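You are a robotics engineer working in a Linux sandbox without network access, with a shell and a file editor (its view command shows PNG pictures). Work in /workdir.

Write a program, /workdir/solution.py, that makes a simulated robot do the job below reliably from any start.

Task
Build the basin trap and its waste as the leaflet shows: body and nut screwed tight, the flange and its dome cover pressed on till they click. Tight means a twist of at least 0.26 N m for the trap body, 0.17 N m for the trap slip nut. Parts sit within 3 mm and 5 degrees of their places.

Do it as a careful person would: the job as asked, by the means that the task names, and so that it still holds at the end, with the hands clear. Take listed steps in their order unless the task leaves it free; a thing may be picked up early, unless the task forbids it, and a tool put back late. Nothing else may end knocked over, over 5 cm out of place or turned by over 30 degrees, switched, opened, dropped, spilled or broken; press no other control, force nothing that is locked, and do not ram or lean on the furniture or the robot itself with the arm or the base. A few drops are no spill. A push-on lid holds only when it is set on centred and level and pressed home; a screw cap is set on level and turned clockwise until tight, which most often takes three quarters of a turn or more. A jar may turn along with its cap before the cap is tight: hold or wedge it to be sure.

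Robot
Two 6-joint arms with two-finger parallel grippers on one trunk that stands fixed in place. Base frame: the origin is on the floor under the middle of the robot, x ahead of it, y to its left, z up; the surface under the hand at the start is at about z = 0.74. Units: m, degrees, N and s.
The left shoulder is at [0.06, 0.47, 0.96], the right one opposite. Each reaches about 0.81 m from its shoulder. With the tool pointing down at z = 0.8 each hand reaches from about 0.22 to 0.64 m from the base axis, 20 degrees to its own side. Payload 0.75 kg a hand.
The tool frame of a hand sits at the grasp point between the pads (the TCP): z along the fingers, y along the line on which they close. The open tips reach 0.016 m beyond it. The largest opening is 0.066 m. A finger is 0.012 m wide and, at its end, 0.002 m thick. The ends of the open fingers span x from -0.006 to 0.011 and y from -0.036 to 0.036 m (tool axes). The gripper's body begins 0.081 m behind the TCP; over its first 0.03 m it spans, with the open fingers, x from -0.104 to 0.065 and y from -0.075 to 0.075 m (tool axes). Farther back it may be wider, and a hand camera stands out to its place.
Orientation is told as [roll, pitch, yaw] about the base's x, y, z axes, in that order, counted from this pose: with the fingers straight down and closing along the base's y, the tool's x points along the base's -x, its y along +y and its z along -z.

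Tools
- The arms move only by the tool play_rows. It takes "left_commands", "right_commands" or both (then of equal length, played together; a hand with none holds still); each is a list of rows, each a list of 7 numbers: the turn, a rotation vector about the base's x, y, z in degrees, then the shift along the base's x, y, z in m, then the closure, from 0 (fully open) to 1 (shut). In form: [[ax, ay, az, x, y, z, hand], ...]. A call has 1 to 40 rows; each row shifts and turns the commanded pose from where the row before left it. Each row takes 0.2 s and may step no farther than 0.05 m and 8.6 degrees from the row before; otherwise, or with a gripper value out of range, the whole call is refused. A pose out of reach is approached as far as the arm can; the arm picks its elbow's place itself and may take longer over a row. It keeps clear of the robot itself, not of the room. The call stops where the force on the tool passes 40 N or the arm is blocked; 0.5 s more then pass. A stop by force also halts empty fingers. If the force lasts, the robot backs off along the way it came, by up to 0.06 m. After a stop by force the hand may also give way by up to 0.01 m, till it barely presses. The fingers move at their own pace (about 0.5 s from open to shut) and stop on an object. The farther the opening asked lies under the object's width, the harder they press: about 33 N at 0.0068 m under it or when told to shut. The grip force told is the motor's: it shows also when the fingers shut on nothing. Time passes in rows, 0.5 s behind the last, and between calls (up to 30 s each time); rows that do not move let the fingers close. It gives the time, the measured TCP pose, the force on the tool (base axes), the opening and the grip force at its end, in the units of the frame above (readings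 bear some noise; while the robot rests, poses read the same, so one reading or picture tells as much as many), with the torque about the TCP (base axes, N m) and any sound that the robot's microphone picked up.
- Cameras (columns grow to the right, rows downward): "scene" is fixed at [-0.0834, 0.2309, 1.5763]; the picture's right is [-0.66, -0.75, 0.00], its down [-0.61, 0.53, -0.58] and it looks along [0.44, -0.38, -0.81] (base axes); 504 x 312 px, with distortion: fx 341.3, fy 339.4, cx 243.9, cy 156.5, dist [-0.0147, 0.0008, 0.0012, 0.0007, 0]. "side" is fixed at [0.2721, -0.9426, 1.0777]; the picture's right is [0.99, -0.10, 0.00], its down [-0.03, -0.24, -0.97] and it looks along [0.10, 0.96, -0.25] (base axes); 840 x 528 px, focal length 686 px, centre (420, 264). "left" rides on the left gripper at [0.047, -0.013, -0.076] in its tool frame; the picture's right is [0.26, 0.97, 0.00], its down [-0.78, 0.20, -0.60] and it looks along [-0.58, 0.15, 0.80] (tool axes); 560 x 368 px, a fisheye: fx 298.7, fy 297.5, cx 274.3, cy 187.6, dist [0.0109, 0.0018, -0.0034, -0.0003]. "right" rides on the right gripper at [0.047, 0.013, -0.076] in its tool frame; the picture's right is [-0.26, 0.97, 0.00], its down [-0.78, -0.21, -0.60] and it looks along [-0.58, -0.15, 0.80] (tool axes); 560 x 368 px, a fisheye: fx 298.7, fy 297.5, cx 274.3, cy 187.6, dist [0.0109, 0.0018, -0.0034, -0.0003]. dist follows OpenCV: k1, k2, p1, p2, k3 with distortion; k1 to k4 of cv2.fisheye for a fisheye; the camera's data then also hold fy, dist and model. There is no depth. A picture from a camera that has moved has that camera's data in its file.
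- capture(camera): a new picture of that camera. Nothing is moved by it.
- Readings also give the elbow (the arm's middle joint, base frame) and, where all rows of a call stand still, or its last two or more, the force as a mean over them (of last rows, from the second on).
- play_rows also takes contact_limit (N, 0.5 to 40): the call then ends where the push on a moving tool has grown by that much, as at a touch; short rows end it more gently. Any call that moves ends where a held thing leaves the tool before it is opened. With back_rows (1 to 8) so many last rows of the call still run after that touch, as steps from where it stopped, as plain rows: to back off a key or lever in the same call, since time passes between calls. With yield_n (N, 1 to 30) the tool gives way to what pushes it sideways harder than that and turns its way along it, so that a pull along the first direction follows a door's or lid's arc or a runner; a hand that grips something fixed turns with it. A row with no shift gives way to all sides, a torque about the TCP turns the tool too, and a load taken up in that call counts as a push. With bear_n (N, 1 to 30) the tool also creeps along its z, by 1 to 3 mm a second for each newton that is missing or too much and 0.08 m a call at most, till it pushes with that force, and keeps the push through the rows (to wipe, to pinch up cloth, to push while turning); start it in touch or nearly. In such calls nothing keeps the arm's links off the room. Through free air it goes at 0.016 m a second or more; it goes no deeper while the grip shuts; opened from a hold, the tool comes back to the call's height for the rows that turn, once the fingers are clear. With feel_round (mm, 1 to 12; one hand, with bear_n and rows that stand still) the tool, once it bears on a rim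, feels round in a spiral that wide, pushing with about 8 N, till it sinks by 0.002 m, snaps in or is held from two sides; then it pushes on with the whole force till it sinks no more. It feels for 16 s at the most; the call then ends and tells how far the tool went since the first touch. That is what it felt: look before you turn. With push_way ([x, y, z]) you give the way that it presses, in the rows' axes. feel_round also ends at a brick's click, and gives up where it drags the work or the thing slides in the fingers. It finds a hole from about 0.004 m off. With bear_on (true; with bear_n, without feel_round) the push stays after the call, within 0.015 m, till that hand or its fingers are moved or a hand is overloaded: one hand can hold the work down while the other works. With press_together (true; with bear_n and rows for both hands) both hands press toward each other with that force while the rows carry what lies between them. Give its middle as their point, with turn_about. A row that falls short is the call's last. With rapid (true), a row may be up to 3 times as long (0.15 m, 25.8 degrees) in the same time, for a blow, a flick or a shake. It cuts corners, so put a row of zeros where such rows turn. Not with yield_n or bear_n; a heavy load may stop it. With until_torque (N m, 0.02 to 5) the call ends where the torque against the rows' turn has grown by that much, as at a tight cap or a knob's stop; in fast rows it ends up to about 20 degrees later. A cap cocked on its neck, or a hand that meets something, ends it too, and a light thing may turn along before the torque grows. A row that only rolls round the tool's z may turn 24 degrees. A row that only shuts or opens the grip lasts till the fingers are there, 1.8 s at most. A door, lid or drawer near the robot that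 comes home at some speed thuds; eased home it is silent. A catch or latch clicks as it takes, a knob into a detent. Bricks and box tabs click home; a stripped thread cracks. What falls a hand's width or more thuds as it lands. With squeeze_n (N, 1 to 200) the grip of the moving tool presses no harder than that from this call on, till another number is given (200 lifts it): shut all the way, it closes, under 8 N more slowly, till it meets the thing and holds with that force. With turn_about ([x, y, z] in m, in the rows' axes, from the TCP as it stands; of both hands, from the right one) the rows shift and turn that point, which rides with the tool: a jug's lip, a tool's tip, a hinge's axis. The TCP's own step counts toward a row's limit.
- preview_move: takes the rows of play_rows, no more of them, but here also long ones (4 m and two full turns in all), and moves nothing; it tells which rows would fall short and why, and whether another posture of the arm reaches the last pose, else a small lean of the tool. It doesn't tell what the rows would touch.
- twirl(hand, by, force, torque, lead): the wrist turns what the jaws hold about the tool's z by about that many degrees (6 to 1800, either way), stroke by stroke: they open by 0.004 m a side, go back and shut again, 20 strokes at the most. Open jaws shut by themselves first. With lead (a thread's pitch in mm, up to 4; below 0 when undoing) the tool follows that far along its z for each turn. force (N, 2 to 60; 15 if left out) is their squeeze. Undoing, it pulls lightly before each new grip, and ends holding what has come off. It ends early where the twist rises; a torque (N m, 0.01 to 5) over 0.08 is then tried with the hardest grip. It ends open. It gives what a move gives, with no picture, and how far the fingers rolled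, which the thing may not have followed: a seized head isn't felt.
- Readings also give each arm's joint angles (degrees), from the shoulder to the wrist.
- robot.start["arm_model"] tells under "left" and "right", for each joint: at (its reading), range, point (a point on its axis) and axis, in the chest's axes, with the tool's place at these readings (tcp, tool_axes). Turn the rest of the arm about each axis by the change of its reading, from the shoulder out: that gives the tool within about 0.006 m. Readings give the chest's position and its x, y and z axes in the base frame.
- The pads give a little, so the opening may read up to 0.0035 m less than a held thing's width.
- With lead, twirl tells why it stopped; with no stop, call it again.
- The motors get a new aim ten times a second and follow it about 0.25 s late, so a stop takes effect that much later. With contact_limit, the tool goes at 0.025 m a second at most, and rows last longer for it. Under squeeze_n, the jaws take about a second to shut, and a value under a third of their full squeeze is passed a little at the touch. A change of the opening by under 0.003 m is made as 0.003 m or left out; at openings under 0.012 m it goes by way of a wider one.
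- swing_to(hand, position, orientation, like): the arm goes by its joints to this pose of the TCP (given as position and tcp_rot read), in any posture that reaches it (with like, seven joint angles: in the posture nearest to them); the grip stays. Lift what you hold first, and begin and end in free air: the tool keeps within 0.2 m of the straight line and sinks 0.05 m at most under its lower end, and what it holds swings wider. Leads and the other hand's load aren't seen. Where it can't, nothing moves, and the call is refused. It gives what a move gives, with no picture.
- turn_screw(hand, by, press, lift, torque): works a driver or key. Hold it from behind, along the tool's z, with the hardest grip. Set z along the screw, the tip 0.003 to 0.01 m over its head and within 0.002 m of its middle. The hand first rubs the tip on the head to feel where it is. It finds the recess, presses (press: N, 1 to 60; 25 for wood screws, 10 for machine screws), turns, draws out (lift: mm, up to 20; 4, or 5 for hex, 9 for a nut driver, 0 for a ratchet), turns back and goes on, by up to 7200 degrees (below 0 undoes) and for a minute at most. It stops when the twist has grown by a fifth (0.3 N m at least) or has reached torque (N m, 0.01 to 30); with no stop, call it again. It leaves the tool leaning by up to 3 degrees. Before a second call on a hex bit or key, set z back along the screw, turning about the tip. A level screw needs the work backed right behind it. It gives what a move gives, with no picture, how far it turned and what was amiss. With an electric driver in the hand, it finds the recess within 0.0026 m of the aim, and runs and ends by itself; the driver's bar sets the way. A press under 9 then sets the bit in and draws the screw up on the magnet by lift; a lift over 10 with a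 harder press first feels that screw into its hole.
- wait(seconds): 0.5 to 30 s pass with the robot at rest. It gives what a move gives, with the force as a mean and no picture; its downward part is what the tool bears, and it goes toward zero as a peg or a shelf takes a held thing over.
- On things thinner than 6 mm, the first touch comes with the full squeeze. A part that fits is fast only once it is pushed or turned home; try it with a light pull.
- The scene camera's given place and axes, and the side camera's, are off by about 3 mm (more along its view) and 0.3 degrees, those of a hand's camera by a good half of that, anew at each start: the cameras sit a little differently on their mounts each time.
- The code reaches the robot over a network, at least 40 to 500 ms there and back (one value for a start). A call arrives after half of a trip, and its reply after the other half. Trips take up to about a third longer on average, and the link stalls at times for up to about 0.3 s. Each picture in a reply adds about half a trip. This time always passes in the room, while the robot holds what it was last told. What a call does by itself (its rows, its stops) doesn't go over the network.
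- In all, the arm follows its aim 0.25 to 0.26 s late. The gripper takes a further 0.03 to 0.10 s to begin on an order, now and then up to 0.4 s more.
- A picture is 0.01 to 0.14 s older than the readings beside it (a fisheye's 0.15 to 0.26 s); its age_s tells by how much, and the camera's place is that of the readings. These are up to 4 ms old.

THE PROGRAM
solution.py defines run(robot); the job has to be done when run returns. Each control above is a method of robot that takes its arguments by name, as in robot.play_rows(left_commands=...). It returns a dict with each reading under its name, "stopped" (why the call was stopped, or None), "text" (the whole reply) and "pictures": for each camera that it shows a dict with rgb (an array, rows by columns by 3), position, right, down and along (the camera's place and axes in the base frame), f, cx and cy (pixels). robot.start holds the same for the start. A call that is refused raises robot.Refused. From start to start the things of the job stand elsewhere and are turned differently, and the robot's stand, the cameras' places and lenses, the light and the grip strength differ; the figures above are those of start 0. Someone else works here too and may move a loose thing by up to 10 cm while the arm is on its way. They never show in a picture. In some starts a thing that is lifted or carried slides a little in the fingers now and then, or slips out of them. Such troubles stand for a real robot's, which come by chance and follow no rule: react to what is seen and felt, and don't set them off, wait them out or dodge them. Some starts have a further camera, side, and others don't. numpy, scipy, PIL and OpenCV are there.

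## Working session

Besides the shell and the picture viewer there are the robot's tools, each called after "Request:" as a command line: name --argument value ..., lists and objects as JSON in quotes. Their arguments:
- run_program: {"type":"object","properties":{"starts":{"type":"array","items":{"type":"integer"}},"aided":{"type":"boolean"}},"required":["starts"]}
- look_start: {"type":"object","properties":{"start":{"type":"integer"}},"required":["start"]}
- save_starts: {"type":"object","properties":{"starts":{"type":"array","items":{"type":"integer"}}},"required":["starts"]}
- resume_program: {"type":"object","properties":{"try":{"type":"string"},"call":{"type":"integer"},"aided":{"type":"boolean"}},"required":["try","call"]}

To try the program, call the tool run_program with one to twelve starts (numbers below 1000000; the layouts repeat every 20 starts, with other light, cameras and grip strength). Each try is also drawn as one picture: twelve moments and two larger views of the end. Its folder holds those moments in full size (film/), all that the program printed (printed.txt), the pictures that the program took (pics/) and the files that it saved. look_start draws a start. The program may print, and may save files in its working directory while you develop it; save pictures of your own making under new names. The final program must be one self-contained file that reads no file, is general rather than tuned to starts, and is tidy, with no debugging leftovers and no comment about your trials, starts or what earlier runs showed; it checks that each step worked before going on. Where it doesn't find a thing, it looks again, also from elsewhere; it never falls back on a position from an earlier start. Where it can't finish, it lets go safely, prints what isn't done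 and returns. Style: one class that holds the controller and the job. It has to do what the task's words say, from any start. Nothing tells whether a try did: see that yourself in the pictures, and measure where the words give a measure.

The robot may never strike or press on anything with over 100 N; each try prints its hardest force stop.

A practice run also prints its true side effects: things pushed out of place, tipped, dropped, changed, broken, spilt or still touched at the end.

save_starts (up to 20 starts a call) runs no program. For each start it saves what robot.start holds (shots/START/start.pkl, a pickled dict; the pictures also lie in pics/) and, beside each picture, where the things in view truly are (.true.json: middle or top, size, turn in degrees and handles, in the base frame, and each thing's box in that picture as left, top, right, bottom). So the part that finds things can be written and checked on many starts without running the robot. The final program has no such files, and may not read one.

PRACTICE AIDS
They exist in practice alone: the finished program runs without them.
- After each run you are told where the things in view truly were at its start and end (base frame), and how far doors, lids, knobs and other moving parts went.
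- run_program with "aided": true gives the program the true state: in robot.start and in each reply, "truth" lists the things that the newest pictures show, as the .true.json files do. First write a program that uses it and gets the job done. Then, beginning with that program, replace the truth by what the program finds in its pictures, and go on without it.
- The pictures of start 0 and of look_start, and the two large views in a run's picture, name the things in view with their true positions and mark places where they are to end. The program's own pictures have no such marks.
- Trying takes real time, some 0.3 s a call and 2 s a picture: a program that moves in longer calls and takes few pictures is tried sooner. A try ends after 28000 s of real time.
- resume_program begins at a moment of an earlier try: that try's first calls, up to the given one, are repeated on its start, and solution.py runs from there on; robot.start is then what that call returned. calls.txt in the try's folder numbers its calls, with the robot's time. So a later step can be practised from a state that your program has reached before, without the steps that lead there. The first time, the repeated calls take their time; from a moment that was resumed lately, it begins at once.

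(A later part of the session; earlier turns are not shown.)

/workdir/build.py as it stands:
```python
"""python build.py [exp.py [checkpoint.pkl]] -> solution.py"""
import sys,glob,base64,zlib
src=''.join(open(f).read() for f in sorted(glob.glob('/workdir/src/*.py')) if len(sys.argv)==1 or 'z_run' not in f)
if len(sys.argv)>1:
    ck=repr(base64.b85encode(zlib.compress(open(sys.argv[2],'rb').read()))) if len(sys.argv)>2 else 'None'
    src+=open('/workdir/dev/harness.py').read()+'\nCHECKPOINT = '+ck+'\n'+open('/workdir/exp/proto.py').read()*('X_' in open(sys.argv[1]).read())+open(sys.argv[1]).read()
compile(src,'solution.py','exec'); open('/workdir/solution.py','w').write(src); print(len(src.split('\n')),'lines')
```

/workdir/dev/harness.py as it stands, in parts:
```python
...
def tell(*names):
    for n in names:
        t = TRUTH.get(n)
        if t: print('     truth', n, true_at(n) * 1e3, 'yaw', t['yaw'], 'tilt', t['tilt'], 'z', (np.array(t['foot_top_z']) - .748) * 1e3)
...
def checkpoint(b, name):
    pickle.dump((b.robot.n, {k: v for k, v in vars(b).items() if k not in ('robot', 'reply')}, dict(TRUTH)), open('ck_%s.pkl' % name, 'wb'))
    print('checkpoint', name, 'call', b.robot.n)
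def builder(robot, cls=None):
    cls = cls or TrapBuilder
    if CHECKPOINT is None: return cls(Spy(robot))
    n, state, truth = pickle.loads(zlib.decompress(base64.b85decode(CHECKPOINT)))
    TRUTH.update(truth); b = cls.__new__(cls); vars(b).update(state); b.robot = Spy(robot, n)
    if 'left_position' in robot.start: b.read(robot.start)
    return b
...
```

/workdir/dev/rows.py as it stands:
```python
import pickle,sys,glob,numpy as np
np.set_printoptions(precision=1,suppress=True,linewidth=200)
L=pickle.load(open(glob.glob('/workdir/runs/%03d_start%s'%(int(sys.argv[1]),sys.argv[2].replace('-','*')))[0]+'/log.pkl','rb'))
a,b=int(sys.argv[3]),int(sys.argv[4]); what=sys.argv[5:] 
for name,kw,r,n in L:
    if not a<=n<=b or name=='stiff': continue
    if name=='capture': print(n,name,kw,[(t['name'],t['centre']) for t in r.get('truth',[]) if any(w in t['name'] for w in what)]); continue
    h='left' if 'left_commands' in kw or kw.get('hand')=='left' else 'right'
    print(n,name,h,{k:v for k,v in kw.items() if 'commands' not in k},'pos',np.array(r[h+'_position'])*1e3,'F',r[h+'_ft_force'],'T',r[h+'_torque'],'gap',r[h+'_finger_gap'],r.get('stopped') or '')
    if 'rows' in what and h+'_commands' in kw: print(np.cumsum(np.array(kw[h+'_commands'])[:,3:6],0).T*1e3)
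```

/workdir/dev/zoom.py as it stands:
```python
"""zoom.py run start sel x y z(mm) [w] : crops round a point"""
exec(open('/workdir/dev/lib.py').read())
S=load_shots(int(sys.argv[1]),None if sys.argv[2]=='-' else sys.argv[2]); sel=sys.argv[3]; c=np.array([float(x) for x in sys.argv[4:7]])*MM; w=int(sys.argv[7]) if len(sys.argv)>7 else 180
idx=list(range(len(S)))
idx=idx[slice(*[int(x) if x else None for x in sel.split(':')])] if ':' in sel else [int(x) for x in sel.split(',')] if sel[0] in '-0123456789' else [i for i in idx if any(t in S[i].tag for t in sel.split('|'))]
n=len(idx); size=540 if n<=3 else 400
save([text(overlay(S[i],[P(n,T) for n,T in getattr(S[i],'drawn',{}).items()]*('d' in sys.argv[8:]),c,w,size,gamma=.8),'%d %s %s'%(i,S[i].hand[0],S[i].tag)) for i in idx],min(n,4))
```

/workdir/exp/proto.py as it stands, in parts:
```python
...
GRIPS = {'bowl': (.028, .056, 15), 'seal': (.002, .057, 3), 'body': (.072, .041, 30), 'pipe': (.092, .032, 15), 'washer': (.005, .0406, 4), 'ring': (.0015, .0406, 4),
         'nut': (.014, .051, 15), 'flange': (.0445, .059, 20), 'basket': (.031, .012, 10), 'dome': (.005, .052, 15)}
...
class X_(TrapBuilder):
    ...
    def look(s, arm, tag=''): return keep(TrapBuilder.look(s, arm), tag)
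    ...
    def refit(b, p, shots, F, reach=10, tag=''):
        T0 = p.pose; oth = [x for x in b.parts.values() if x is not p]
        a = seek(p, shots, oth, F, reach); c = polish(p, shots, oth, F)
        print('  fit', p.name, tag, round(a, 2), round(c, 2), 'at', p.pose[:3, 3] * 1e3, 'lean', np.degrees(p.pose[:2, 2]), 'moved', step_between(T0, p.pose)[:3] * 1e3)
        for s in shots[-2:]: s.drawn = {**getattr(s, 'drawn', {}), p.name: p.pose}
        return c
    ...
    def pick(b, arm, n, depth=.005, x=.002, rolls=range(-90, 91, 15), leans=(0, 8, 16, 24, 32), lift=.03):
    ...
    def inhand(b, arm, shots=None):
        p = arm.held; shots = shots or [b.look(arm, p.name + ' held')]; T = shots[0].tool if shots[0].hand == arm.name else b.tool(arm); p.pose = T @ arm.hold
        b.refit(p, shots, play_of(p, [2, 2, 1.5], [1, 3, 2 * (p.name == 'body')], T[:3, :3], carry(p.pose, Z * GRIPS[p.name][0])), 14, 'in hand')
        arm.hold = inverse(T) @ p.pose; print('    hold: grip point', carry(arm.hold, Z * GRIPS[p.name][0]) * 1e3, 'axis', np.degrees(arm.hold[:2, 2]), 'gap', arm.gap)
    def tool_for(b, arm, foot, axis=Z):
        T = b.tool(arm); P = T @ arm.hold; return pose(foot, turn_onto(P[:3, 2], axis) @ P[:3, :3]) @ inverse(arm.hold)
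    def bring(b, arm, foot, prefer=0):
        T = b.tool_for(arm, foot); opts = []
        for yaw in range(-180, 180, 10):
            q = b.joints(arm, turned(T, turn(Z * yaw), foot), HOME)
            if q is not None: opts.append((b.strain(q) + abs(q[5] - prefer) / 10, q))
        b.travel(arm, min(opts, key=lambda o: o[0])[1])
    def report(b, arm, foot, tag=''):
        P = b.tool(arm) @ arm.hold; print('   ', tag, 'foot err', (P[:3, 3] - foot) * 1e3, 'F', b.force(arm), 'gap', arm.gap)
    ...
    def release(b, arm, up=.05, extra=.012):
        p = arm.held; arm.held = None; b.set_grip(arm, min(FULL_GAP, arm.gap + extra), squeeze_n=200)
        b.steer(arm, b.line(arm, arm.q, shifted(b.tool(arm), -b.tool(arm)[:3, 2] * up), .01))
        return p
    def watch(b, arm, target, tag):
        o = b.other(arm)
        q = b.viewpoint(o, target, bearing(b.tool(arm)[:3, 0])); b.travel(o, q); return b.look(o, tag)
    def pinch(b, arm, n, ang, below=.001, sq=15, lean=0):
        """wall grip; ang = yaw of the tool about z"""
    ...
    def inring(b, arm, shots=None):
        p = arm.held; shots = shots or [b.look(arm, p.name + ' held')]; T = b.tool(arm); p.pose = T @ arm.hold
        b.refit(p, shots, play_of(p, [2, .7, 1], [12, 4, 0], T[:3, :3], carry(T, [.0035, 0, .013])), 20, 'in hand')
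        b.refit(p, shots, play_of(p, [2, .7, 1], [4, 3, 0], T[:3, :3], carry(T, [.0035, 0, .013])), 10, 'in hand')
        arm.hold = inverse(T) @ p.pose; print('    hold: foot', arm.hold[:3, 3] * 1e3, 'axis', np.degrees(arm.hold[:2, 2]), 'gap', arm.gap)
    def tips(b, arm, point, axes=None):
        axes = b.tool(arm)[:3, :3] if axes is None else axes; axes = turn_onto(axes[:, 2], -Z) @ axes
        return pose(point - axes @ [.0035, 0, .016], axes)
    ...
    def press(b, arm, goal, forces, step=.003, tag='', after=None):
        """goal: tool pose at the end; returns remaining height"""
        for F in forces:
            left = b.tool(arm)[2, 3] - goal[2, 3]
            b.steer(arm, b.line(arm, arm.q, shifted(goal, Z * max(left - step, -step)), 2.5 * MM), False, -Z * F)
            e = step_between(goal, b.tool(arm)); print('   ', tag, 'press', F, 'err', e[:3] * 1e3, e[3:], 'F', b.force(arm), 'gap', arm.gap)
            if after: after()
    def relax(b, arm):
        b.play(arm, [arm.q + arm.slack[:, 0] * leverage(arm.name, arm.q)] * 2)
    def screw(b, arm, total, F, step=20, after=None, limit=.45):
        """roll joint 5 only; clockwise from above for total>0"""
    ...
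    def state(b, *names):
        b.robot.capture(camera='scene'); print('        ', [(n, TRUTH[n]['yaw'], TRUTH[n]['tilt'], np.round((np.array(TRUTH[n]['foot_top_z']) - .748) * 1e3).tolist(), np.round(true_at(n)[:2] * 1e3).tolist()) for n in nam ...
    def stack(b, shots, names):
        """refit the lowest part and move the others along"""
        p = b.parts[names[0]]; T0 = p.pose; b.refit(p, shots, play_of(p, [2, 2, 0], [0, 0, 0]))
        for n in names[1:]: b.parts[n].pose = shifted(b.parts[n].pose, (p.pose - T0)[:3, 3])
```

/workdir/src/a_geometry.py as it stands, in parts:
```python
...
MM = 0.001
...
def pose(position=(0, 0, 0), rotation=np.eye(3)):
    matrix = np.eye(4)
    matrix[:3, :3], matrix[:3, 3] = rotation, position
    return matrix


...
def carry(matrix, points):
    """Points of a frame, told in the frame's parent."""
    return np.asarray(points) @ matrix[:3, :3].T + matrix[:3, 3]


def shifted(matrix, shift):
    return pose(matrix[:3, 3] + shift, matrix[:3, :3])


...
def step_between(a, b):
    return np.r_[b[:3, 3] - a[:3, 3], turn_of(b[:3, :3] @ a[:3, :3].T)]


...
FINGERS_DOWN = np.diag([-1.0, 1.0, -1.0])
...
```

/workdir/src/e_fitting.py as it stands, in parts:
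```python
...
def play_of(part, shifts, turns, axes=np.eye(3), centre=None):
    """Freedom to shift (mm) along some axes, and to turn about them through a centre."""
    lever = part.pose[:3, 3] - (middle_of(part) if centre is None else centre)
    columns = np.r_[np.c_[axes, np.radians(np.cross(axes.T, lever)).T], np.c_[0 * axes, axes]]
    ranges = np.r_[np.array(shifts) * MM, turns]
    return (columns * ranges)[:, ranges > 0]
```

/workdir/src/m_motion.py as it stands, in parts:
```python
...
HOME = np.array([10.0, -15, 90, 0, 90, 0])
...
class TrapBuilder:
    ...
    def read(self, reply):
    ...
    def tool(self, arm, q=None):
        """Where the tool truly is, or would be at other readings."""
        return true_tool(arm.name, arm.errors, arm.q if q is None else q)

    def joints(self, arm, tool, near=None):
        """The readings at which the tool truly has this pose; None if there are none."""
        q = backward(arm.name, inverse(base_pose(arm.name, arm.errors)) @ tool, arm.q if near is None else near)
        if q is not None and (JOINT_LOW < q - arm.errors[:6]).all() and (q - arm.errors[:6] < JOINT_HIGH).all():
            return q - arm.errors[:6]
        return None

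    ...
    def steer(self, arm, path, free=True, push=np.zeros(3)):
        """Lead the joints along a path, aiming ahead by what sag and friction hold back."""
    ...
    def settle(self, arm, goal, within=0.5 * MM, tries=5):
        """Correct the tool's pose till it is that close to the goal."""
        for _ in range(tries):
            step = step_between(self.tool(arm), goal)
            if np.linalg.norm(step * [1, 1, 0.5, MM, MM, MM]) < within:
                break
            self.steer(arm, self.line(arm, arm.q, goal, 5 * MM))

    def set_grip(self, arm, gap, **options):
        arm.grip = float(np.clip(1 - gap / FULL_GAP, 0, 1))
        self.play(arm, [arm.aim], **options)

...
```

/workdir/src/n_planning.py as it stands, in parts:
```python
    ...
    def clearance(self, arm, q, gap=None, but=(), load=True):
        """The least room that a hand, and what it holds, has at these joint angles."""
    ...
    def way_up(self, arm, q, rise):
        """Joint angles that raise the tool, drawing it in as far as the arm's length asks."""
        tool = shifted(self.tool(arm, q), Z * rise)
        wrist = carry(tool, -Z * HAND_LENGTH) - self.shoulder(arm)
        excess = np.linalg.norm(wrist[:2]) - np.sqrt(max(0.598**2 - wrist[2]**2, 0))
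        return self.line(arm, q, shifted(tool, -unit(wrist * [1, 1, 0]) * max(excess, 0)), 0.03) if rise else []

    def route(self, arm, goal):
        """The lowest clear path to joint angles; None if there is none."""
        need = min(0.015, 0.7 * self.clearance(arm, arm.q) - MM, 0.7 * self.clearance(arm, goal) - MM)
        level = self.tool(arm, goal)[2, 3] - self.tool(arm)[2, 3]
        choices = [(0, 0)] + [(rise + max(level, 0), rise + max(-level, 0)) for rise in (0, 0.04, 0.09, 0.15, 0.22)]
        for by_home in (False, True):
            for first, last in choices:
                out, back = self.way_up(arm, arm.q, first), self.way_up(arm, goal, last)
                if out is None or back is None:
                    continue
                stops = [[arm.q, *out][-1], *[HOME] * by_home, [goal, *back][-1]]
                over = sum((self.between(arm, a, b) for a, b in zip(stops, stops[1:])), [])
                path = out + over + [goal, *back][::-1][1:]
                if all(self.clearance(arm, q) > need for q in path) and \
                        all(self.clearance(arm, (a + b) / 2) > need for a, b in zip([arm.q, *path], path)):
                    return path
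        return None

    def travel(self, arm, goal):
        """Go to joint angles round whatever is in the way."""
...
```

```bash
cd /workdir && cat > exp/e6.py <<'E'
def experiment(robot):
    b=builder(robot,X_); L,R=b.arms; p=b.parts['bowl']; pipe=b.parts['pipe']; base=p.pose[:3,3]
    b.relax(R); b.release(R,up=.04); pipe.pose=pose(base+Z*.066); s=[b.look(L,'pipe in'),b.look(R,'pipe in')]; b.stack(s,['bowl','seal','body']); b.refit(pipe,s,play_of(pipe,[2,2,1],[0,0,0])); b.state('pipe','bowl')
    b.travel(R,HOME); b.travel(L,HOME); checkpoint(b,'pipe')
    for n in ('washer','ring'):
        p=b.parts[n]; axes=FINGERS_DOWN; b.set_grip(L,.05)
        G=lambda: b.tips(L,p.pose[:3,3]-Z*.001,axes)
        b.travel(L,b.joints(L,shifted(G(),Z*.04),HOME)); s=b.look(L,'hover'); b.refit(p,[s],play_of(p,[3,3,0],[0,0,0])); T=G()
        b.settle(L,shifted(T,Z*.012),MM,2); b.settle(L,T,.5*MM,4); print('at grasp',step_between(b.tool(L),T)[:3]*1e3); b.look(L,n+' open'); b.watch(L,p.pose[:3,3],n+' side')
        for g in (43,39.5,36,32.5):
            b.set_grip(L,g*MM); print(g,'gap',L.gap,'force',b.reply['left_grasp_force'],'tool',step_between(T,b.tool(L))[:3]*1e3)
        b.look(L,n+' shut'); b.steer(L,b.way_up(L,L.q,.008)); print('gap',L.gap); b.look(L,n+' up'); b.look(R,n+' up'); tell(n); b.settle(L,T,.5*MM,3); b.set_grip(L,.05); b.steer(L,b.way_up(L,L.q,.03))
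E
python build.py exp/e6.py runs/019_start0/ck_pipein.pkl
```

```text
1014 lines
```

Request:
resume_program --try "019_start0" --call 412 --aided true

```text
start 0: the program ran to its end; ended at 725 s after 56 calls; force stops 0; side effects: none; picture: runs/020_start0/film.png
truly, at the start (base frame, m): trap bowl middle [0.298, -0.126, 0.773], turned -74.0 degrees; large trap seal middle [0.319, 0.054, 0.757], turned -91.0 degrees; trap inlet pipe middle [0.5, -0.082, 0.8], turned 155.0 degrees; trap cone washer middle [0.386, 0.153, 0.758], turned -91.0 degrees; trap slip ring middle [0.306, 0.155, 0.756], turned -91.0 degrees; hair catcher basket middle [0.533, 0.115, 0.767], turned -171.0 degrees; trap body middle [0.484, -0.222, 0.789], turned -91.0 degrees; trap slip nut middle [0.294, -0.03, 0.76], turned -161.0 degrees; basin waste flange middle [0.452, -0.327, 0.771], turned -118.0 degrees; waste dome cover middle [0.359, -0.381, 0.747], turned -157.0 degrees; teal work board middle [0.392, -0.072, 0.753], turned -91.0 degrees; basin trap leaflet middle [0.686, -0.196, 0.873], turned -87.0 degrees
truly, at the end (base frame, m): trap bowl middle [0.356, -0.001, 0.773], turned -99.0 degrees; large trap seal middle [0.357, -0.001, 0.786], turned -118.0 degrees; trap inlet pipe middle [0.355, 0.0, 0.866], turned 168.0 degrees; trap cone washer middle [0.389, 0.15, 0.758], turned -91.0 degrees; trap slip ring middle [0.306, 0.155, 0.756], turned -91.0 degrees; hair catcher basket middle [0.533, 0.115, 0.767], turned -171.0 degrees; trap body middle [0.366, 0.008, 0.829], turned 43.0 degrees; trap slip nut middle [0.29, -0.239, 0.76], turned 178.0 degrees; basin waste flange middle [0.452, -0.327, 0.771], turned -118.0 degrees; waste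 dome cover middle [0.359, -0.381, 0.747], turned -157.0 degrees; teal work board middle [0.392, -0.072, 0.753], turned -91.0 degrees
truly, parts that move: heated towel rail switch slides from 0 (shut) to 13 (open) mm: 0 at the start, 0 to 0 on the way, 0 at the end
  fit bowl  0.25 0.61 at [-37.84  70.05   0.  ] lean [0. 0.] moved [-0.61 -0.23  0.  ]
  fit pipe  0.26 0.85 at [-37.8   70.94  65.92] lean [0. 0.] moved [-0.56  0.66 -0.08]
         [('pipe', 168.0, 0, [66.0, 171.0], [-38.0, 71.0]), ('bowl', -99.0, 0, [0.0, 50.0], [-37.0, 70.0])]
checkpoint pipe call 420
  fit washer  0.3 0.88 at [ -9.89 225.8    6.5 ] lean [0. 0.] moved [-0.16  0.54  0.  ]
at grasp [-0.    0.06 -0.44]
43 gap 0.0434 force 0.0 tool [ 1.19 -1.74  2.04]
39.5 gap 0.0395 force 0.3 tool [ 1.29 -1.73  2.14]
36 gap 0.035 force 1.6 tool [ 1.49 -1.94  2.36]
32.5 gap 0.0318 force 0.6 tool [ 1.59 -2.04  2.46]
gap 0.0318
     truth washer [ -6.89 222.91  10.  ] yaw -91.0 tilt 0 z [ 7. 14.]
  fit ring  0.33 0.81 at [-90.17 225.64   6.5 ] lean [0. 0.] moved [-0.09  0.18  0.  ]
at grasp [-0.59 -0.48 -0.16]
43 gap 0.043 force 0.1 tool [ 0.27 -0.1   0.41]
39.5 gap 0.0403 force 3.9 tool [-0.21 -0.48  0.5 ]
36 gap 0.0395 force 17.2 tool [ 0.17 -0.2   0.51]
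32.5 gap 0.0395 force 32.5 tool [-0.21 -0.58  0.51]
gap 0.0395
     truth ring [-88.93 224.48  17.  ] yaw -91.0 tilt 0 z [15. 18.]
cpu 2.2 calls 98 pictures 15
```

```bash
cd /workdir && python dev/zoom.py 20 0 "washer" -9.9 225.8 10 220 && cp v/a.png v/b.png && python dev/rows.py 20 0 420 440 | cut -c1-200
```

```text
420 play_rows left {} pos [ 374.5  414.2 1153.4] F [0.5, 0.6, -0.3] T [-0.05, 0.06, -0.07] gap 0.0574 
421 play_rows left {} pos [ 374.4  413.7 1153.4] F [-0.2, -0.1, -1.4] T [0.0, -0.13, 0.01] gap 0.0504 
422 play_rows left {} pos [387.8 163.8 800.3] F [-0.1, 1.0, -1.3] T [-0.02, 0.06, 0.02] gap 0.0504 
423 capture {'camera': 'left'} []
424 play_rows left {} pos [392.3 163.2 780.2] F [-0.8, 0.0, -0.1] T [-0.05, 0.05, 0.0] gap 0.0504 
425 play_rows left {} pos [393.1 162.5 768.3] F [0.1, -0.1, -1.0] T [-0.04, 0.0, -0.01] gap 0.0504 
426 play_rows left {} pos [392.9 162.5 769.6] F [-1.2, 0.7, -1.1] T [-0.01, 0.02, 0.04] gap 0.0504 
427 play_rows left {} pos [392.4 162.8 769.8] F [-1.3, 1.2, -1.1] T [0.0, 0.08, -0.04] gap 0.0504 
428 capture {'camera': 'left'} []
429 play_rows right {} pos [279.4  92.7 822.4] F [0.3, 2.2, -1.2] T [-0.07, -0.04, -0.07] gap 0.0423 
430 capture {'camera': 'right'} []
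431 play_rows left {} pos [393.6 161.1 771.3] F [-1.8, 1.3, -0.6] T [-0.12, -0.12, 0.04] gap 0.0434 
432 play_rows left {} pos [393.7 161.1 771.4] F [-0.5, 1.4, 0.2] T [-0.06, -0.06, 0.0] gap 0.0395 
433 play_rows left {} pos [393.9 160.9 771.6] F [-0.6, 1.7, -0.4] T [-0.06, -0.06, 0.04] gap 0.035 
434 play_rows left {} pos [394.  160.8 771.7] F [-1.9, 0.7, -0.1] T [-0.06, -0.05, 0.03] gap 0.0318 
435 capture {'camera': 'left'} []
436 play_rows left {} pos [395.7 159.1 780.7] F [0.6, 0.8, -1.6] T [-0.11, -0.1, -0.02] gap 0.0318 
437 capture {'camera': 'left'} []
438 capture {'camera': 'right'} []
439 play_rows left {} pos [395.3 160.9 777.6] F [-1.3, 0.0, 5.9] T [0.1, 0.1, -0.01] gap 0.0318 
440 play_rows left {} pos [395.4 160.8 777.6] F [-3.7, 2.9, 6.8] T [0.02, -0.02, 0.04] gap 0.0318 
```

View /workdir/v/b.png

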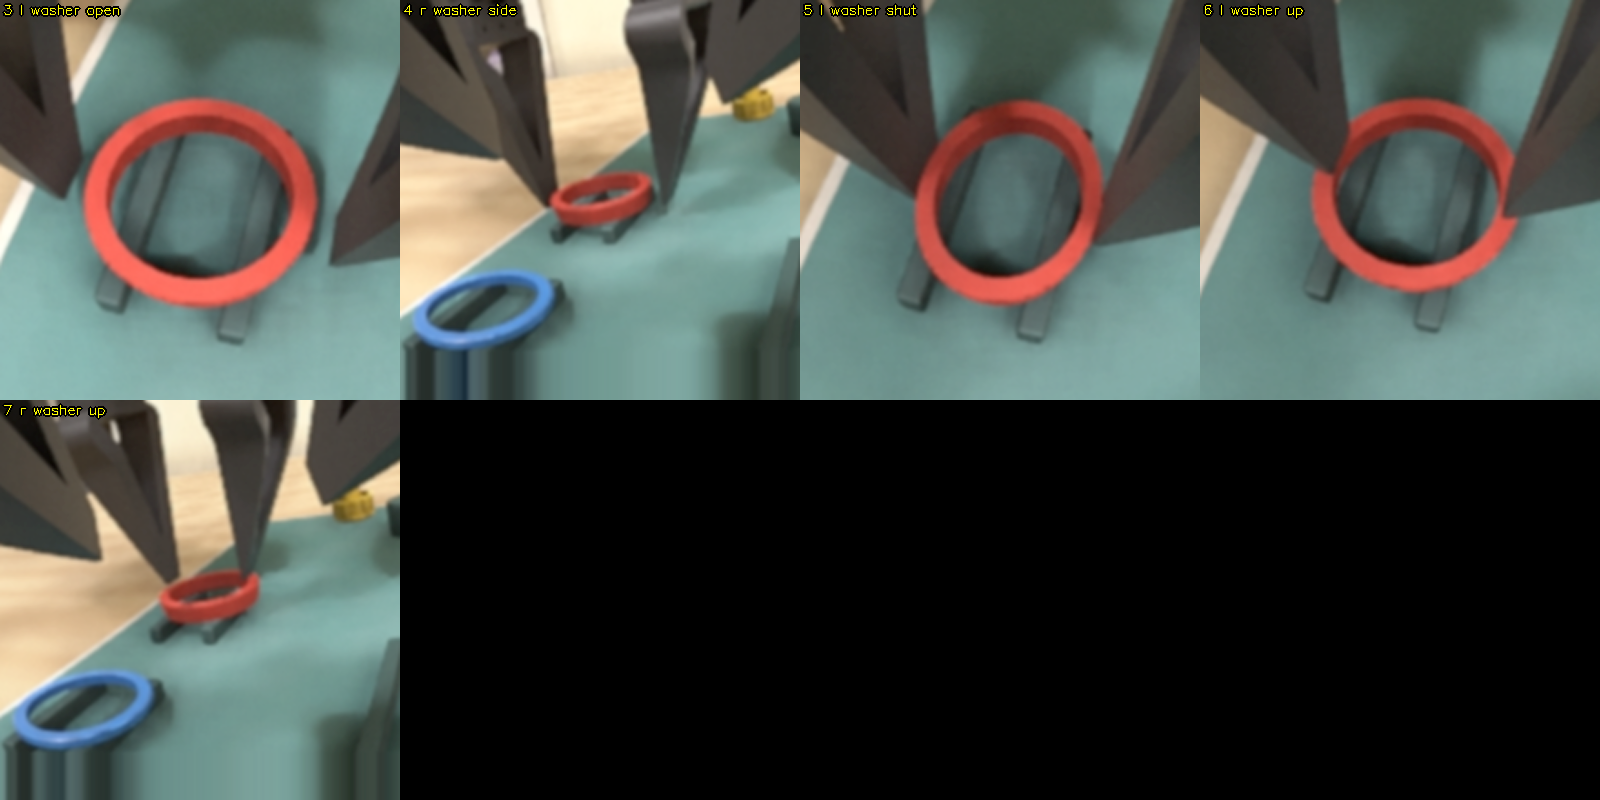

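```bash
cd /workdir && cat > exp/e6.py <<'E'
def experiment(robot):
    b=builder(robot,X_); L,R=b.arms; pipe=b.parts['pipe']; w=b.parts['washer']
    b.pinch(L,'washer',0,below=-.003)
    top=carry(pipe.pose,Z*.105)
    b.travel(L,b.joints(L,b.tool_for(L,top+Z*.012),HOME)); s=b.look(L,'washer over'); o=b.watch(L,top,'washer side'); b.inring(L,[s]); b.refit(pipe,[s,o],play_of(pipe,[2,2,1],[0,0,0])); top=carry(pipe.pose,Z*.105); b.state('washer','pipe')
    b.settle(L,b.tool_for(L,top+Z*.005),.7*MM); b.settle(L,b.tool_for(L,top+Z*.003),.4*MM); b.report(L,top); checkpoint(b,'washerover')
    b.press(L,b.tool_for(L,top-Z*.002),[0,0,0],step=.002,after=lambda:b.state('washer','pipe')); b.look(R,'washer on'); b.look(L,'washer on')
    L.held=None; b.set_grip(L,.014,squeeze_n=200); b.steer(L,b.way_up(L,L.q,.015)); b.set_grip(L,.0355); b.look(R,'washer free'); b.look(L,'washer free'); b.state('washer','pipe')
    b.settle(L,b.tips(L,top+Z*.01),.4*MM)
    b.press(L,b.tips(L,top-Z*.045),[0,0,3,6,9,12,12,12,12,12,12,12,12,15,18],step=.004,after=lambda:b.state('washer','pipe')); b.relax(L); b.look(R,'washer down')
    b.set_grip(L,.045); b.steer(L,b.way_up(L,L.q,.065)); b.look(R,'washer down'); b.look(L,'washer down'); b.state('washer','pipe'); checkpoint(b,'washer')
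E
python build.py exp/e6.py runs/020_start0/ck_pipe.pkl
```

```text
1013 lines
```

Request:
resume_program --try "020_start0" --call 420 --aided true

```text
start 0: the program ran to its end; ended at 749 s after 75 calls; force stops 0; side effects: none; picture: runs/021_start0/film.png
truly, at the start (base frame, m): trap bowl middle [0.298, -0.126, 0.773], turned -74.0 degrees; large trap seal middle [0.319, 0.054, 0.757], turned -91.0 degrees; trap inlet pipe middle [0.5, -0.082, 0.8], turned 155.0 degrees; trap cone washer middle [0.386, 0.153, 0.758], turned -91.0 degrees; trap slip ring middle [0.306, 0.155, 0.756], turned -91.0 degrees; hair catcher basket middle [0.533, 0.115, 0.767], turned -171.0 degrees; trap body middle [0.484, -0.222, 0.789], turned -91.0 degrees; trap slip nut middle [0.294, -0.03, 0.76], turned -161.0 degrees; basin waste flange middle [0.452, -0.327, 0.771], turned -118.0 degrees; waste dome cover middle [0.359, -0.381, 0.747], turned -157.0 degrees; teal work board middle [0.392, -0.072, 0.753], turned -91.0 degrees; basin trap leaflet middle [0.686, -0.196, 0.873], turned -87.0 degrees
truly, at the end (base frame, m): trap bowl middle [0.357, -0.003, 0.773], turned -99.0 degrees; large trap seal middle [0.358, -0.003, 0.786], turned -119.0 degrees; trap inlet pipe middle [0.357, -0.003, 0.866], turned 168.0 degrees; trap cone washer middle [0.357, -0.003, 0.873], turned -92.0 degrees; trap slip ring middle [0.307, 0.155, 0.756], turned -91.0 degrees; hair catcher basket middle [0.533, 0.115, 0.767], turned -171.0 degrees; trap body middle [0.367, 0.006, 0.829], turned 43.0 degrees; trap slip nut middle [0.29, -0.239, 0.76], turned 178.0 degrees; basin waste flange middle [0.452, -0.327, 0.771], turned -118.0 degrees; waste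 dome cover middle [0.359, -0.381, 0.747], turned -157.0 degrees; teal work board middle [0.392, -0.072, 0.753], turned -91.0 degrees; basin trap leaflet middle [0.686, -0.196, 0.873], turned -87.0 degrees
] gap 0.0357
         [('washer', -92.0, 0, [122.0, 129.0], [-37.0, 70.0]), ('pipe', 168.0, 0, [66.0, 171.0], [-37.0, 70.0])]
     press 9 err [-0.88  0.61 22.6 ] [ 0.33  0.17 -0.03] F [ 2.4 -4.4  2.2] gap 0.0357
         [('washer', -92.0, 0, [122.0, 129.0], [-37.0, 70.0]), ('pipe', 168.0, 0, [66.0, 171.0], [-37.0, 70.0])]
     press 12 err [-1.29  1.76 13.4 ] [ 0.77  0.37 -0.  ] F [-5.3  7.8 -1.5] gap 0.0357
         [('washer', -92.0, 0, [122.0, 129.0], [-37.0, 70.0]), ('pipe', 168.0, 1, [66.0, 171.0], [-37.0, 71.0])]
     press 12 err [-0.97  0.6   5.96] [ 0.4   0.25 -0.03] F [-3.6  5.7  0. ] gap 0.0357
         [('washer', -92.0, 0, [122.0, 129.0], [-37.0, 70.0]), ('pipe', 168.0, 0, [66.0, 171.0], [-37.0, 70.0])]
     press 12 err [-0.56  0.77  2.95] [ 0.13 -0.06 -0.05] F [ 3.3 -5.3 14.4] gap 0.0357
         [('washer', -92.0, 1, [122.0, 129.0], [-36.0, 69.0]), ('pipe', 168.0, 1, [66.0, 171.0], [-36.0, 69.0])]
     press 12 err [-0.46  0.57  2.9 ] [-0.1  -0.18 -0.05] F [-1.1  2.2 11.9] gap 0.0357
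         [('washer', -92.0, 0, [122.0, 129.0], [-36.0, 69.0]), ('pipe', 168.0, 0, [66.0, 171.0], [-36.0, 69.0])]
     press 12 err [-0.25  0.27  2.9 ] [-0.15 -0.17 -0.05] F [-0.4  1.  11.6] gap 0.036
         [('washer', -92.0, 0, [122.0, 129.0], [-36.0, 69.0]), ('pipe', 168.0, 0, [66.0, 171.0], [-36.0, 69.0])]
     press 12 err [-0.45  0.16  2.8 ] [-0.15 -0.16 -0.05] F [-0.8  0.3 10.9] gap 0.036
         [('washer', -92.0, 0, [122.0, 129.0], [-36.0, 69.0]), ('pipe', 168.0, 0, [66.0, 171.0], [-36.0, 69.0])]
     press 12 err [-0.15 -0.23  2.71] [-0.17 -0.18 -0.05] F [ 4.1 -4.5 15.4] gap 0.036
         [('washer', -92.0, 0, [122.0, 129.0], [-36.0, 68.0]), ('pipe', 168.0, 0, [66.0, 171.0], [-36.0, 68.0])]
     press 12 err [-0.14 -0.34  2.74] [-0.24 -0.26 -0.05] F [ 1.6 -1.4 12.9] gap 0.036
         [('washer', -92.0, 0, [122.0, 129.0], [-36.0, 68.0]), ('pipe', 168.0, 0, [66.0, 171.0], [-36.0, 68.0])]
     press 15 err [-0.34 -0.25  2.75] [-0.33 -0.27 -0.05] F [-2.2  3.1 11. ] gap 0.036
         [('washer', -92.0, 0, [122.0, 129.0], [-36.0, 68.0]), ('pipe', 168.0, 0, [66.0, 171.0], [-36.0, 68.0])]
     press 18 err [-0.24 -0.25  2.74] [-0.24 -0.27 -0.05] F [ 4.7 -6.1 17.5] gap 0.036
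         [('washer', -92.0, 0, [122.0, 129.0], [-36.0, 68.0]), ('pipe', 168.0, 0, [66.0, 171.0], [-36.0, 68.0])]
         [('washer', -92.0, 0, [122.0, 129.0], [-36.0, 68.0]), ('pipe', 168.0, 0, [66.0, 171.0], [-36.0, 68.0])]
checkpoint washer call 495
cpu 1.7 calls 119 pictures 32
```

```bash
cd /workdir && cat runs/021_start0/printed.txt | cut -c1-170 | head -34;  python dev/zoom.py 21 0 "washer side|washer on|washer free|washer down" -38 71 160 240
```

```text
  fit washer  0.32 0.88 at [ -9.77 225.6    6.5 ] lean [0. 0.] moved [-0.04  0.35  0.  ]
  at grasp [-0.23  0.48 -0.12]
  gap 0.0038 force 17.2
  gap 0.0038
  fit washer in hand 0.34 0.96 at [ -8.19 224.44  39.53] lean [-2.98  1.03] moved [0.2  0.39 0.55]
  fit washer in hand 0.34 0.95 at [ -8.17 224.43  39.54] lean [-3.17  1.2 ] moved [ 0.02 -0.01  0.02]
    hold: foot [  3.26 -17.67  19.02] axis [3.15 1.08] gap 0.0038
     truth washer [ -7.91 223.9   43.  ] yaw -91.0 tilt 0 z [39. 47.]
  fit washer in hand 0.33 0.95 at [-35.3   71.03 188.22] lean [-0.55 -0.56] moved [-0.15 -0.05 -0.32]
  fit washer in hand 0.33 0.93 at [-35.26  71.05 188.3 ] lean [-1.01 -0.72] moved [0.05 0.02 0.08]
    hold: foot [  3.35 -17.7   19.27] axis [3.55 0.02] gap 0.0038
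  fit pipe  0.17 0.7 at [-38.53  71.53  66.18] lean [0. 0.] moved [-0.73  0.59  0.27]
         [('washer', -91.0, 3, [186.0, 197.0], [-34.0, 70.0]), ('pipe', 168.0, 0, [66.0, 171.0], [-38.0, 71.0])]
     foot err [-0.57 -0.04  1.56] F [ 0.9 -1.3 -0.1] gap 0.0038
checkpoint washerover call 442
     press 0 err [-0.69 -0.05 -0.65] [-0.06  0.11  0.06] F [ 0.6 -0.9 -0.6] gap 0.0038
         [('washer', -91.0, 4, [166.0, 177.0], [-38.0, 71.0]), ('pipe', 169.0, 1, [66.0, 171.0], [-38.0, 70.0])]
     press 0 err [ 0.13 -0.35 -1.18] [-0.14 -0.18  0.06] F [ 5.9 -7.   5.7] gap 0.0038
         [('washer', -91.0, 4, [165.0, 176.0], [-37.0, 70.0]), ('pipe', 169.0, 0, [66.0, 171.0], [-37.0, 70.0])]
     press 0 err [ 0.44 -0.54 -1.09] [-0.23 -0.08  0.17] F [ 4.5 -6.4  5.7] gap 0.0038
         [('washer', -91.0, 4, [165.0, 176.0], [-37.0, 70.0]), ('pipe', 169.0, 0, [66.0, 171.0], [-37.0, 70.0])]
         [('washer', -92.0, 0, [122.0, 129.0], [-37.0, 70.0]), ('pipe', 168.0, 0, [66.0, 171.0], [-37.0, 70.0])]
     press 0 err [-0.24  0.01 48.64] [0.09 0.03 0.04] F [-1.8  3.3 -2.3] gap 0.0357
         [('washer', -92.0, 0, [122.0, 129.0], [-37.0, 70.0]), ('pipe', 168.0, 0, [66.0, 171.0], [-37.0, 70.0])]
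     press 0 err [-0.82  0.55 43.54] [0.13 0.07 0.  ] F [-1.9  3.5 -2.6] gap 0.0357
         [('washer', -92.0, 0, [122.0, 129.0], [-37.0, 70.0]), ('pipe', 168.0, 0, [66.0, 171.0], [-37.0, 70.0])]
     press 3 err [-1.11  0.3  36.07] [ 0.4   0.25 -0.04] F [-1.3  1.3 -1.1] gap 0.0357
         [('washer', -92.0, 0, [122.0, 129.0], [-37.0, 70.0]), ('pipe', 168.0, 0, [66.0, 171.0], [-37.0, 70.0])]
     press 6 err [-0.48  0.45 29.21] [0.34 0.08 0.02] F [ 3.9 -3.6  1.5] gap 0.0357
         [('washer', -92.0, 0, [122.0, 129.0], [-37.0, 70.0]), ('pipe', 168.0, 0, [66.0, 171.0], [-37.0, 70.0])]
     press 9 err [-0.88  0.61 22.6 ] [ 0.33  0.17 -0.03] F [ 2.4 -4.4  2.2] gap 0.0357
         [('washer', -92.0, 0, [122.0, 129.0], [-37.0, 70.0]), ('pipe', 168.0, 0, [66.0, 171.0], [-37.0, 70.0])]
     press 12 err [-1.29  1.76 13.4 ] [ 0.77  0.37 -0.  ] F [-5.3  7.8 -1.5] gap 0.0357
         [('washer', -92.0, 0, [122.0, 129.0], [-37.0, 70.0]), ('pipe', 168.0, 1, [66.0, 171.0], [-37.0, 71.0])]
```

View /workdir/v/a.png

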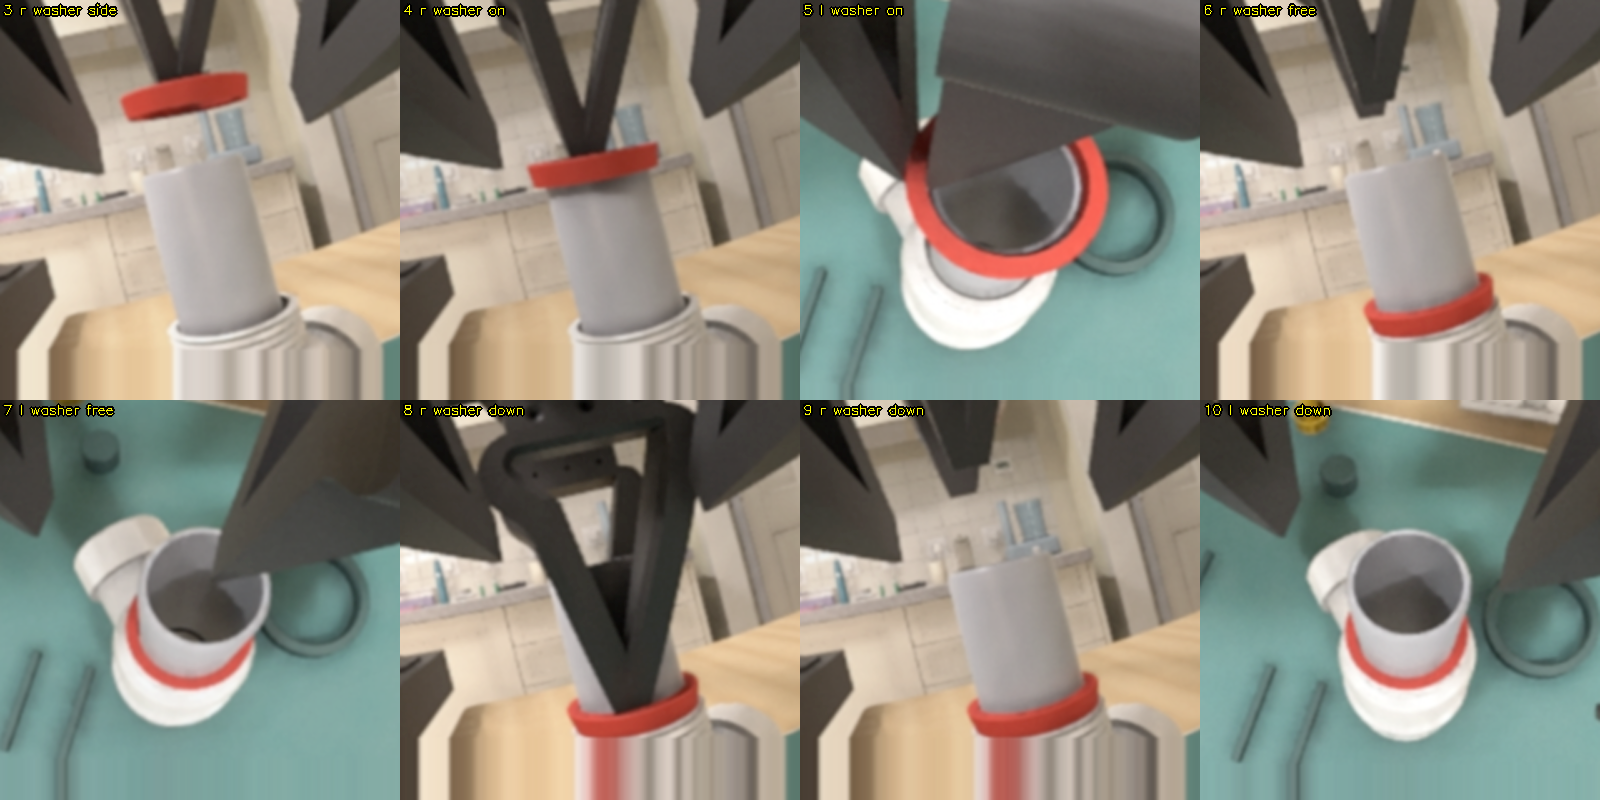

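```bash
cd /workdir && cat > exp/e6.py <<'E'
def experiment(robot):
    b=builder(robot,X_); L,R=b.arms; pipe=b.parts['pipe']; w=b.parts['washer']; w.pose=shifted(pipe.pose,Z*.056)
    s=[b.look(L,'stack'),b.look(R,'stack')]; b.stack(s,['pipe','washer','bowl','seal','body']); b.stack(s,['pipe','washer','bowl','seal','body'])
    GRIPS['ring']=(.0015,.0406,12)
    b.pick(L,'ring',depth=.003,x=.0035,rolls=range(30,90,10),lift=.03); tell('ring')
    top=carry(pipe.pose,Z*.105)
    b.travel(L,b.joints(L,b.tool_for(L,top+Z*.012),HOME)); s=b.look(L,'ring over'); o=b.look(R,'ring side'); b.inhand(L,[s]); b.refit(pipe,[s,o],play_of(pipe,[2,2,1],[0,0,0])); top=carry(pipe.pose,Z*.105); b.state('ring','pipe')
    b.settle(L,b.tool_for(L,top+Z*.005),.7*MM); b.settle(L,b.tool_for(L,top+Z*.003),.4*MM); b.report(L,top); checkpoint(b,'ringover')
    b.press(L,b.tool_for(L,top-Z*.040),[0,0,0,0],step=.003,after=lambda:b.state('ring','pipe')); b.look(R,'ring on'); b.look(L,'ring on')
    b.release(L,up=.04); b.state('ring','pipe'); b.parts['ring'].pose=shifted(pipe.pose,Z*.063); checkpoint(b,'ring')
    b.travel(R,HOME); b.travel(L,HOME)
    b.pick(R,'nut',depth=.004,x=0,lift=.03); tell('nut')
    b.bring(R,top+Z*.012,prefer=-150); s=b.look(R,'nut over'); o=b.watch(R,top-Z*.02,'nut side'); b.inhand(R,[s,o]); b.refit(pipe,[s,o],play_of(pipe,[2,2,1],[0,0,0])); top=carry(pipe.pose,Z*.105); b.state('nut','pipe')
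    b.settle(R,b.tool_for(R,top-Z*.010),.7*MM); b.settle(R,b.tool_for(R,top-Z*.016),.4*MM); b.report(R,top); checkpoint(b,'nutover')
    b.press(R,b.tool_for(R,top-Z*.070),[0,0,0,0,0,0,0,0,0,3,6,9],step=.004,after=lambda:b.state('nut','pipe')); b.look(L,'nut on'); checkpoint(b,'nuton')
E
python build.py exp/e6.py runs/021_start0/ck_washer.pkl
```

```text
1017 lines
```

Request:
resume_program --try "021_start0" --call 495 --aided true

```text
start 0: the program ran to its end; ended at 809 s after 39 calls; force stops 0; side effects: none; picture: runs/022_start0/film.png
truly, at the start (base frame, m): trap bowl middle [0.298, -0.126, 0.773], turned -74.0 degrees; large trap seal middle [0.319, 0.054, 0.757], turned -91.0 degrees; trap inlet pipe middle [0.5, -0.082, 0.8], turned 155.0 degrees; trap cone washer middle [0.386, 0.153, 0.758], turned -91.0 degrees; trap slip ring middle [0.306, 0.155, 0.756], turned -91.0 degrees; hair catcher basket middle [0.533, 0.115, 0.767], turned -171.0 degrees; trap body middle [0.484, -0.222, 0.789], turned -91.0 degrees; trap slip nut middle [0.294, -0.03, 0.76], turned -161.0 degrees; basin waste flange middle [0.452, -0.327, 0.771], turned -118.0 degrees; waste dome cover middle [0.359, -0.381, 0.747], turned -157.0 degrees; teal work board middle [0.392, -0.072, 0.753], turned -91.0 degrees; basin trap leaflet middle [0.686, -0.196, 0.873], turned -87.0 degrees
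truly, at the end (base frame, m): trap bowl middle [0.357, -0.003, 0.773], turned -99.0 degrees; large trap seal middle [0.358, -0.003, 0.786], turned -119.0 degrees; trap inlet pipe middle [0.357, -0.003, 0.866], turned 168.0 degrees; trap cone washer middle [0.357, -0.003, 0.873], turned -92.0 degrees; trap slip ring middle [0.357, -0.003, 0.878], turned -92.0 degrees; hair catcher basket middle [0.533, 0.115, 0.767], turned -171.0 degrees; trap body middle [0.367, 0.006, 0.829], turned 43.0 degrees; trap slip nut middle [0.29, -0.239, 0.76], turned 178.0 degrees; basin waste flange middle [0.452, -0.327, 0.771], turned -118.0 degrees; waste dome cover middle [0.359, -0.381, 0.747], turned -157.0 degrees; teal work board middle [0.392, -0.072, 0.753], turned -91.0 degrees; basin trap leaflet middle [0.686, -0.196, 0.873], turned -87.0 degrees
  fit pipe  0.21 0.72 at [-36.58  69.08  66.18] lean [0. 0.] moved [ 1.95 -2.45  0.  ]
  fit pipe  0.23 0.76 at [-36.61  69.07  66.18] lean [0. 0.] moved [-0.03 -0.02  0.  ]
pick ring roll 30 lean 0 clear 5.0
  fit ring  0.32 0.87 at [-89.91 225.45   6.5 ] lean [0. 0.] moved [ 0.17 -0.02  0.  ]
  at grasp [ 0.19 -0.07  0.6 ]
  gap 0.0392 force 9.5
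  fit ring in hand 0.31 0.8 at [-90.04 224.75  36.95] lean [-1.24  0.92] moved [ 0.04 -0.13  0.56]
    hold: grip point [ 3.6   0.31 12.35] axis [1.15 0.35] gap 0.0392
     truth ring [-88.93 224.48  39.  ] yaw -91.0 tilt 0 z [37. 40.]
  fit ring in hand 0.29 0.83 at [-36.83  67.36 188.71] lean [-0.21  0.11] moved [ 0.11  0.04 -0.17]
    hold: grip point [ 3.5   0.37 12.52] axis [1.03 0.23] gap 0.0392
  fit pipe  0.22 0.76 at [-36.38  68.82  66.  ] lean [0. 0.] moved [ 0.23 -0.25 -0.18]
         [('ring', -91.0, 1, [189.0, 193.0], [-36.0, 66.0]), ('pipe', 168.0, 0, [66.0, 171.0], [-36.0, 68.0])]
     foot err [-0.37 -0.15  2.36] F [ 2.7 -4.4  0.9] gap 0.0392
checkpoint ringover call 521
     press 0 err [ 0.2   0.01 35.67] [ 0.2  -0.01  0.03] F [-1.3  2.4 -1.4] gap 0.0392
         [('ring', -91.0, 1, [166.0, 170.0], [-36.0, 68.0]), ('pipe', 168.0, 0, [66.0, 171.0], [-36.0, 68.0])]
     press 0 err [ 0.33 -1.11 30.62] [-0.12 -0.05  0.01] F [ 4.6 -8.1  1.6] gap 0.0392
         [('ring', -91.0, 1, [161.0, 165.0], [-36.0, 66.0]), ('pipe', 168.0, 1, [66.0, 171.0], [-36.0, 67.0])]
     press 0 err [ 0.15 -0.16 24.48] [ 0.19 -0.01  0.05] F [ 6.  -8.5  0.7] gap 0.0392
         [('ring', -91.0, 1, [154.0, 159.0], [-36.0, 67.0]), ('pipe', 168.0, 0, [66.0, 171.0], [-36.0, 68.0])]
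     press 0 err [-0.25 -0.29 18.36] [0.19 0.06 0.01] F [-1.   0.5 -1.5] gap 0.0392
         [('ring', -91.0, 1, [149.0, 153.0], [-36.0, 68.0]), ('pipe', 168.0, 0, [66.0, 171.0], [-36.0, 68.0])]
         [('ring', -92.0, 0, [129.0, 132.0], [-36.0, 68.0]), ('pipe', 168.0, 0, [66.0, 171.0], [-36.0, 68.0])]
checkpoint ring call 534
Traceback (most recent call last):
  File "solution.py", line 880, in run
    try: experiment(robot)
         ~~~~~~~~~~^^^^^^^
  File "solution.py", line 1012, in experiment
    b.travel(R,HOME); b.travel(L,HOME)
    ~~~~~~~~^^^^^^^^
  File "solution.py", line 802, in travel
    raise Setback("found no clear way for the %s hand" % arm.name)
<run_path>.Setback: found no clear way for the right hand

cpu 1.4 calls 65 pictures 14
```

```bash
cd /workdir && cat runs/022_start0/printed.txt | cut -c1-150 | head -42
```

```text
  fit pipe  0.21 0.72 at [-36.58  69.08  66.18] lean [0. 0.] moved [ 1.95 -2.45  0.  ]
  fit pipe  0.23 0.76 at [-36.61  69.07  66.18] lean [0. 0.] moved [-0.03 -0.02  0.  ]
pick ring roll 30 lean 0 clear 5.0
  fit ring  0.32 0.87 at [-89.91 225.45   6.5 ] lean [0. 0.] moved [ 0.17 -0.02  0.  ]
  at grasp [ 0.19 -0.07  0.6 ]
  gap 0.0392 force 9.5
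  fit ring in hand 0.31 0.8 at [-90.04 224.75  36.95] lean [-1.24  0.92] moved [ 0.04 -0.13  0.56]
    hold: grip point [ 3.6   0.31 12.35] axis [1.15 0.35] gap 0.0392
     truth ring [-88.93 224.48  39.  ] yaw -91.0 tilt 0 z [37. 40.]
  fit ring in hand 0.29 0.83 at [-36.83  67.36 188.71] lean [-0.21  0.11] moved [ 0.11  0.04 -0.17]
    hold: grip point [ 3.5   0.37 12.52] axis [1.03 0.23] gap 0.0392
  fit pipe  0.22 0.76 at [-36.38  68.82  66.  ] lean [0. 0.] moved [ 0.23 -0.25 -0.18]
         [('ring', -91.0, 1, [189.0, 193.0], [-36.0, 66.0]), ('pipe', 168.0, 0, [66.0, 171.0], [-36.0, 68.0])]
     foot err [-0.37 -0.15  2.36] F [ 2.7 -4.4  0.9] gap 0.0392
checkpoint ringover call 521
     press 0 err [ 0.2   0.01 35.67] [ 0.2  -0.01  0.03] F [-1.3  2.4 -1.4] gap 0.0392
         [('ring', -91.0, 1, [166.0, 170.0], [-36.0, 68.0]), ('pipe', 168.0, 0, [66.0, 171.0], [-36.0, 68.0])]
     press 0 err [ 0.33 -1.11 30.62] [-0.12 -0.05  0.01] F [ 4.6 -8.1  1.6] gap 0.0392
         [('ring', -91.0, 1, [161.0, 165.0], [-36.0, 66.0]), ('pipe', 168.0, 1, [66.0, 171.0], [-36.0, 67.0])]
     press 0 err [ 0.15 -0.16 24.48] [ 0.19 -0.01  0.05] F [ 6.  -8.5  0.7] gap 0.0392
         [('ring', -91.0, 1, [154.0, 159.0], [-36.0, 67.0]), ('pipe', 168.0, 0, [66.0, 171.0], [-36.0, 68.0])]
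     press 0 err [-0.25 -0.29 18.36] [0.19 0.06 0.01] F [-1.   0.5 -1.5] gap 0.0392
         [('ring', -91.0, 1, [149.0, 153.0], [-36.0, 68.0]), ('pipe', 168.0, 0, [66.0, 171.0], [-36.0, 68.0])]
         [('ring', -92.0, 0, [129.0, 132.0], [-36.0, 68.0]), ('pipe', 168.0, 0, [66.0, 171.0], [-36.0, 68.0])]
checkpoint ring call 534
Traceback (most recent call last):
  File "solution.py", line 880, in run
    try: experiment(robot)
         ~~~~~~~~~~^^^^^^^
  File "solution.py", line 1012, in experiment
    b.travel(R,HOME); b.travel(L,HOME)
    ~~~~~~~~^^^^^^^^
  File "solution.py", line 802, in travel
    raise Setback("found no clear way for the %s hand" % arm.name)
<run_path>.Setback: found no clear way for the right hand

cpu 1.4 calls 65 pictures 14
```

```bash
cd /workdir && python - <<'E'
s=open('src/n_planning.py').read()
s=s.replace('''need = min(0.015, 0.7 * self.clearance(arm, arm.q) - MM, 0.7 * self.clearance(arm, goal) - MM)''','''least = min(self.clearance(arm, arm.q), self.clearance(arm, goal))
        need = min(0.015, 0.7 * least - MM, least - MM)''')
open('src/n_planning.py','w').write(s)
E
cat > exp/e6.py <<'E'
def experiment(robot):
    b=builder(robot,X_); L,R=b.arms; pipe=b.parts['pipe']; top=carry(pipe.pose,Z*.105)
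    print(b.clearance(L,L.q),b.clearance(R,R.q)); b.travel(L,HOME)
    b.pick(R,'nut',depth=.004,x=0,lift=.03); tell('nut')
    b.bring(R,top+Z*.012,prefer=-150); s=b.look(R,'nut over'); o=b.watch(R,top-Z*.02,'nut side'); b.inhand(R,[s,o]); b.refit(pipe,[s,o],play_of(pipe,[2,2,1],[0,0,0])); top=carry(pipe.pose,Z*.105); b.state('nut','pipe')
    b.settle(R,b.tool_for(R,top-Z*.010),.7*MM); b.settle(R,b.tool_for(R,top-Z*.016),.4*MM); b.report(R,top); checkpoint(b,'nutover')
    b.press(R,b.tool_for(R,top-Z*.070),[0,0,0,0,0,0,0,0,0,3,6,9],step=.004,after=lambda:b.state('nut','pipe')); b.look(L,'nut on'); checkpoint(b,'nuton')
    b.screw(R,300,12,step=30,after=lambda:b.state('nut','bowl')); b.look(L,'nut on'); checkpoint(b,'nutturned')
E
python build.py exp/e6.py runs/022_start0/ck_ring.pkl
```

```text
1011 lines
```

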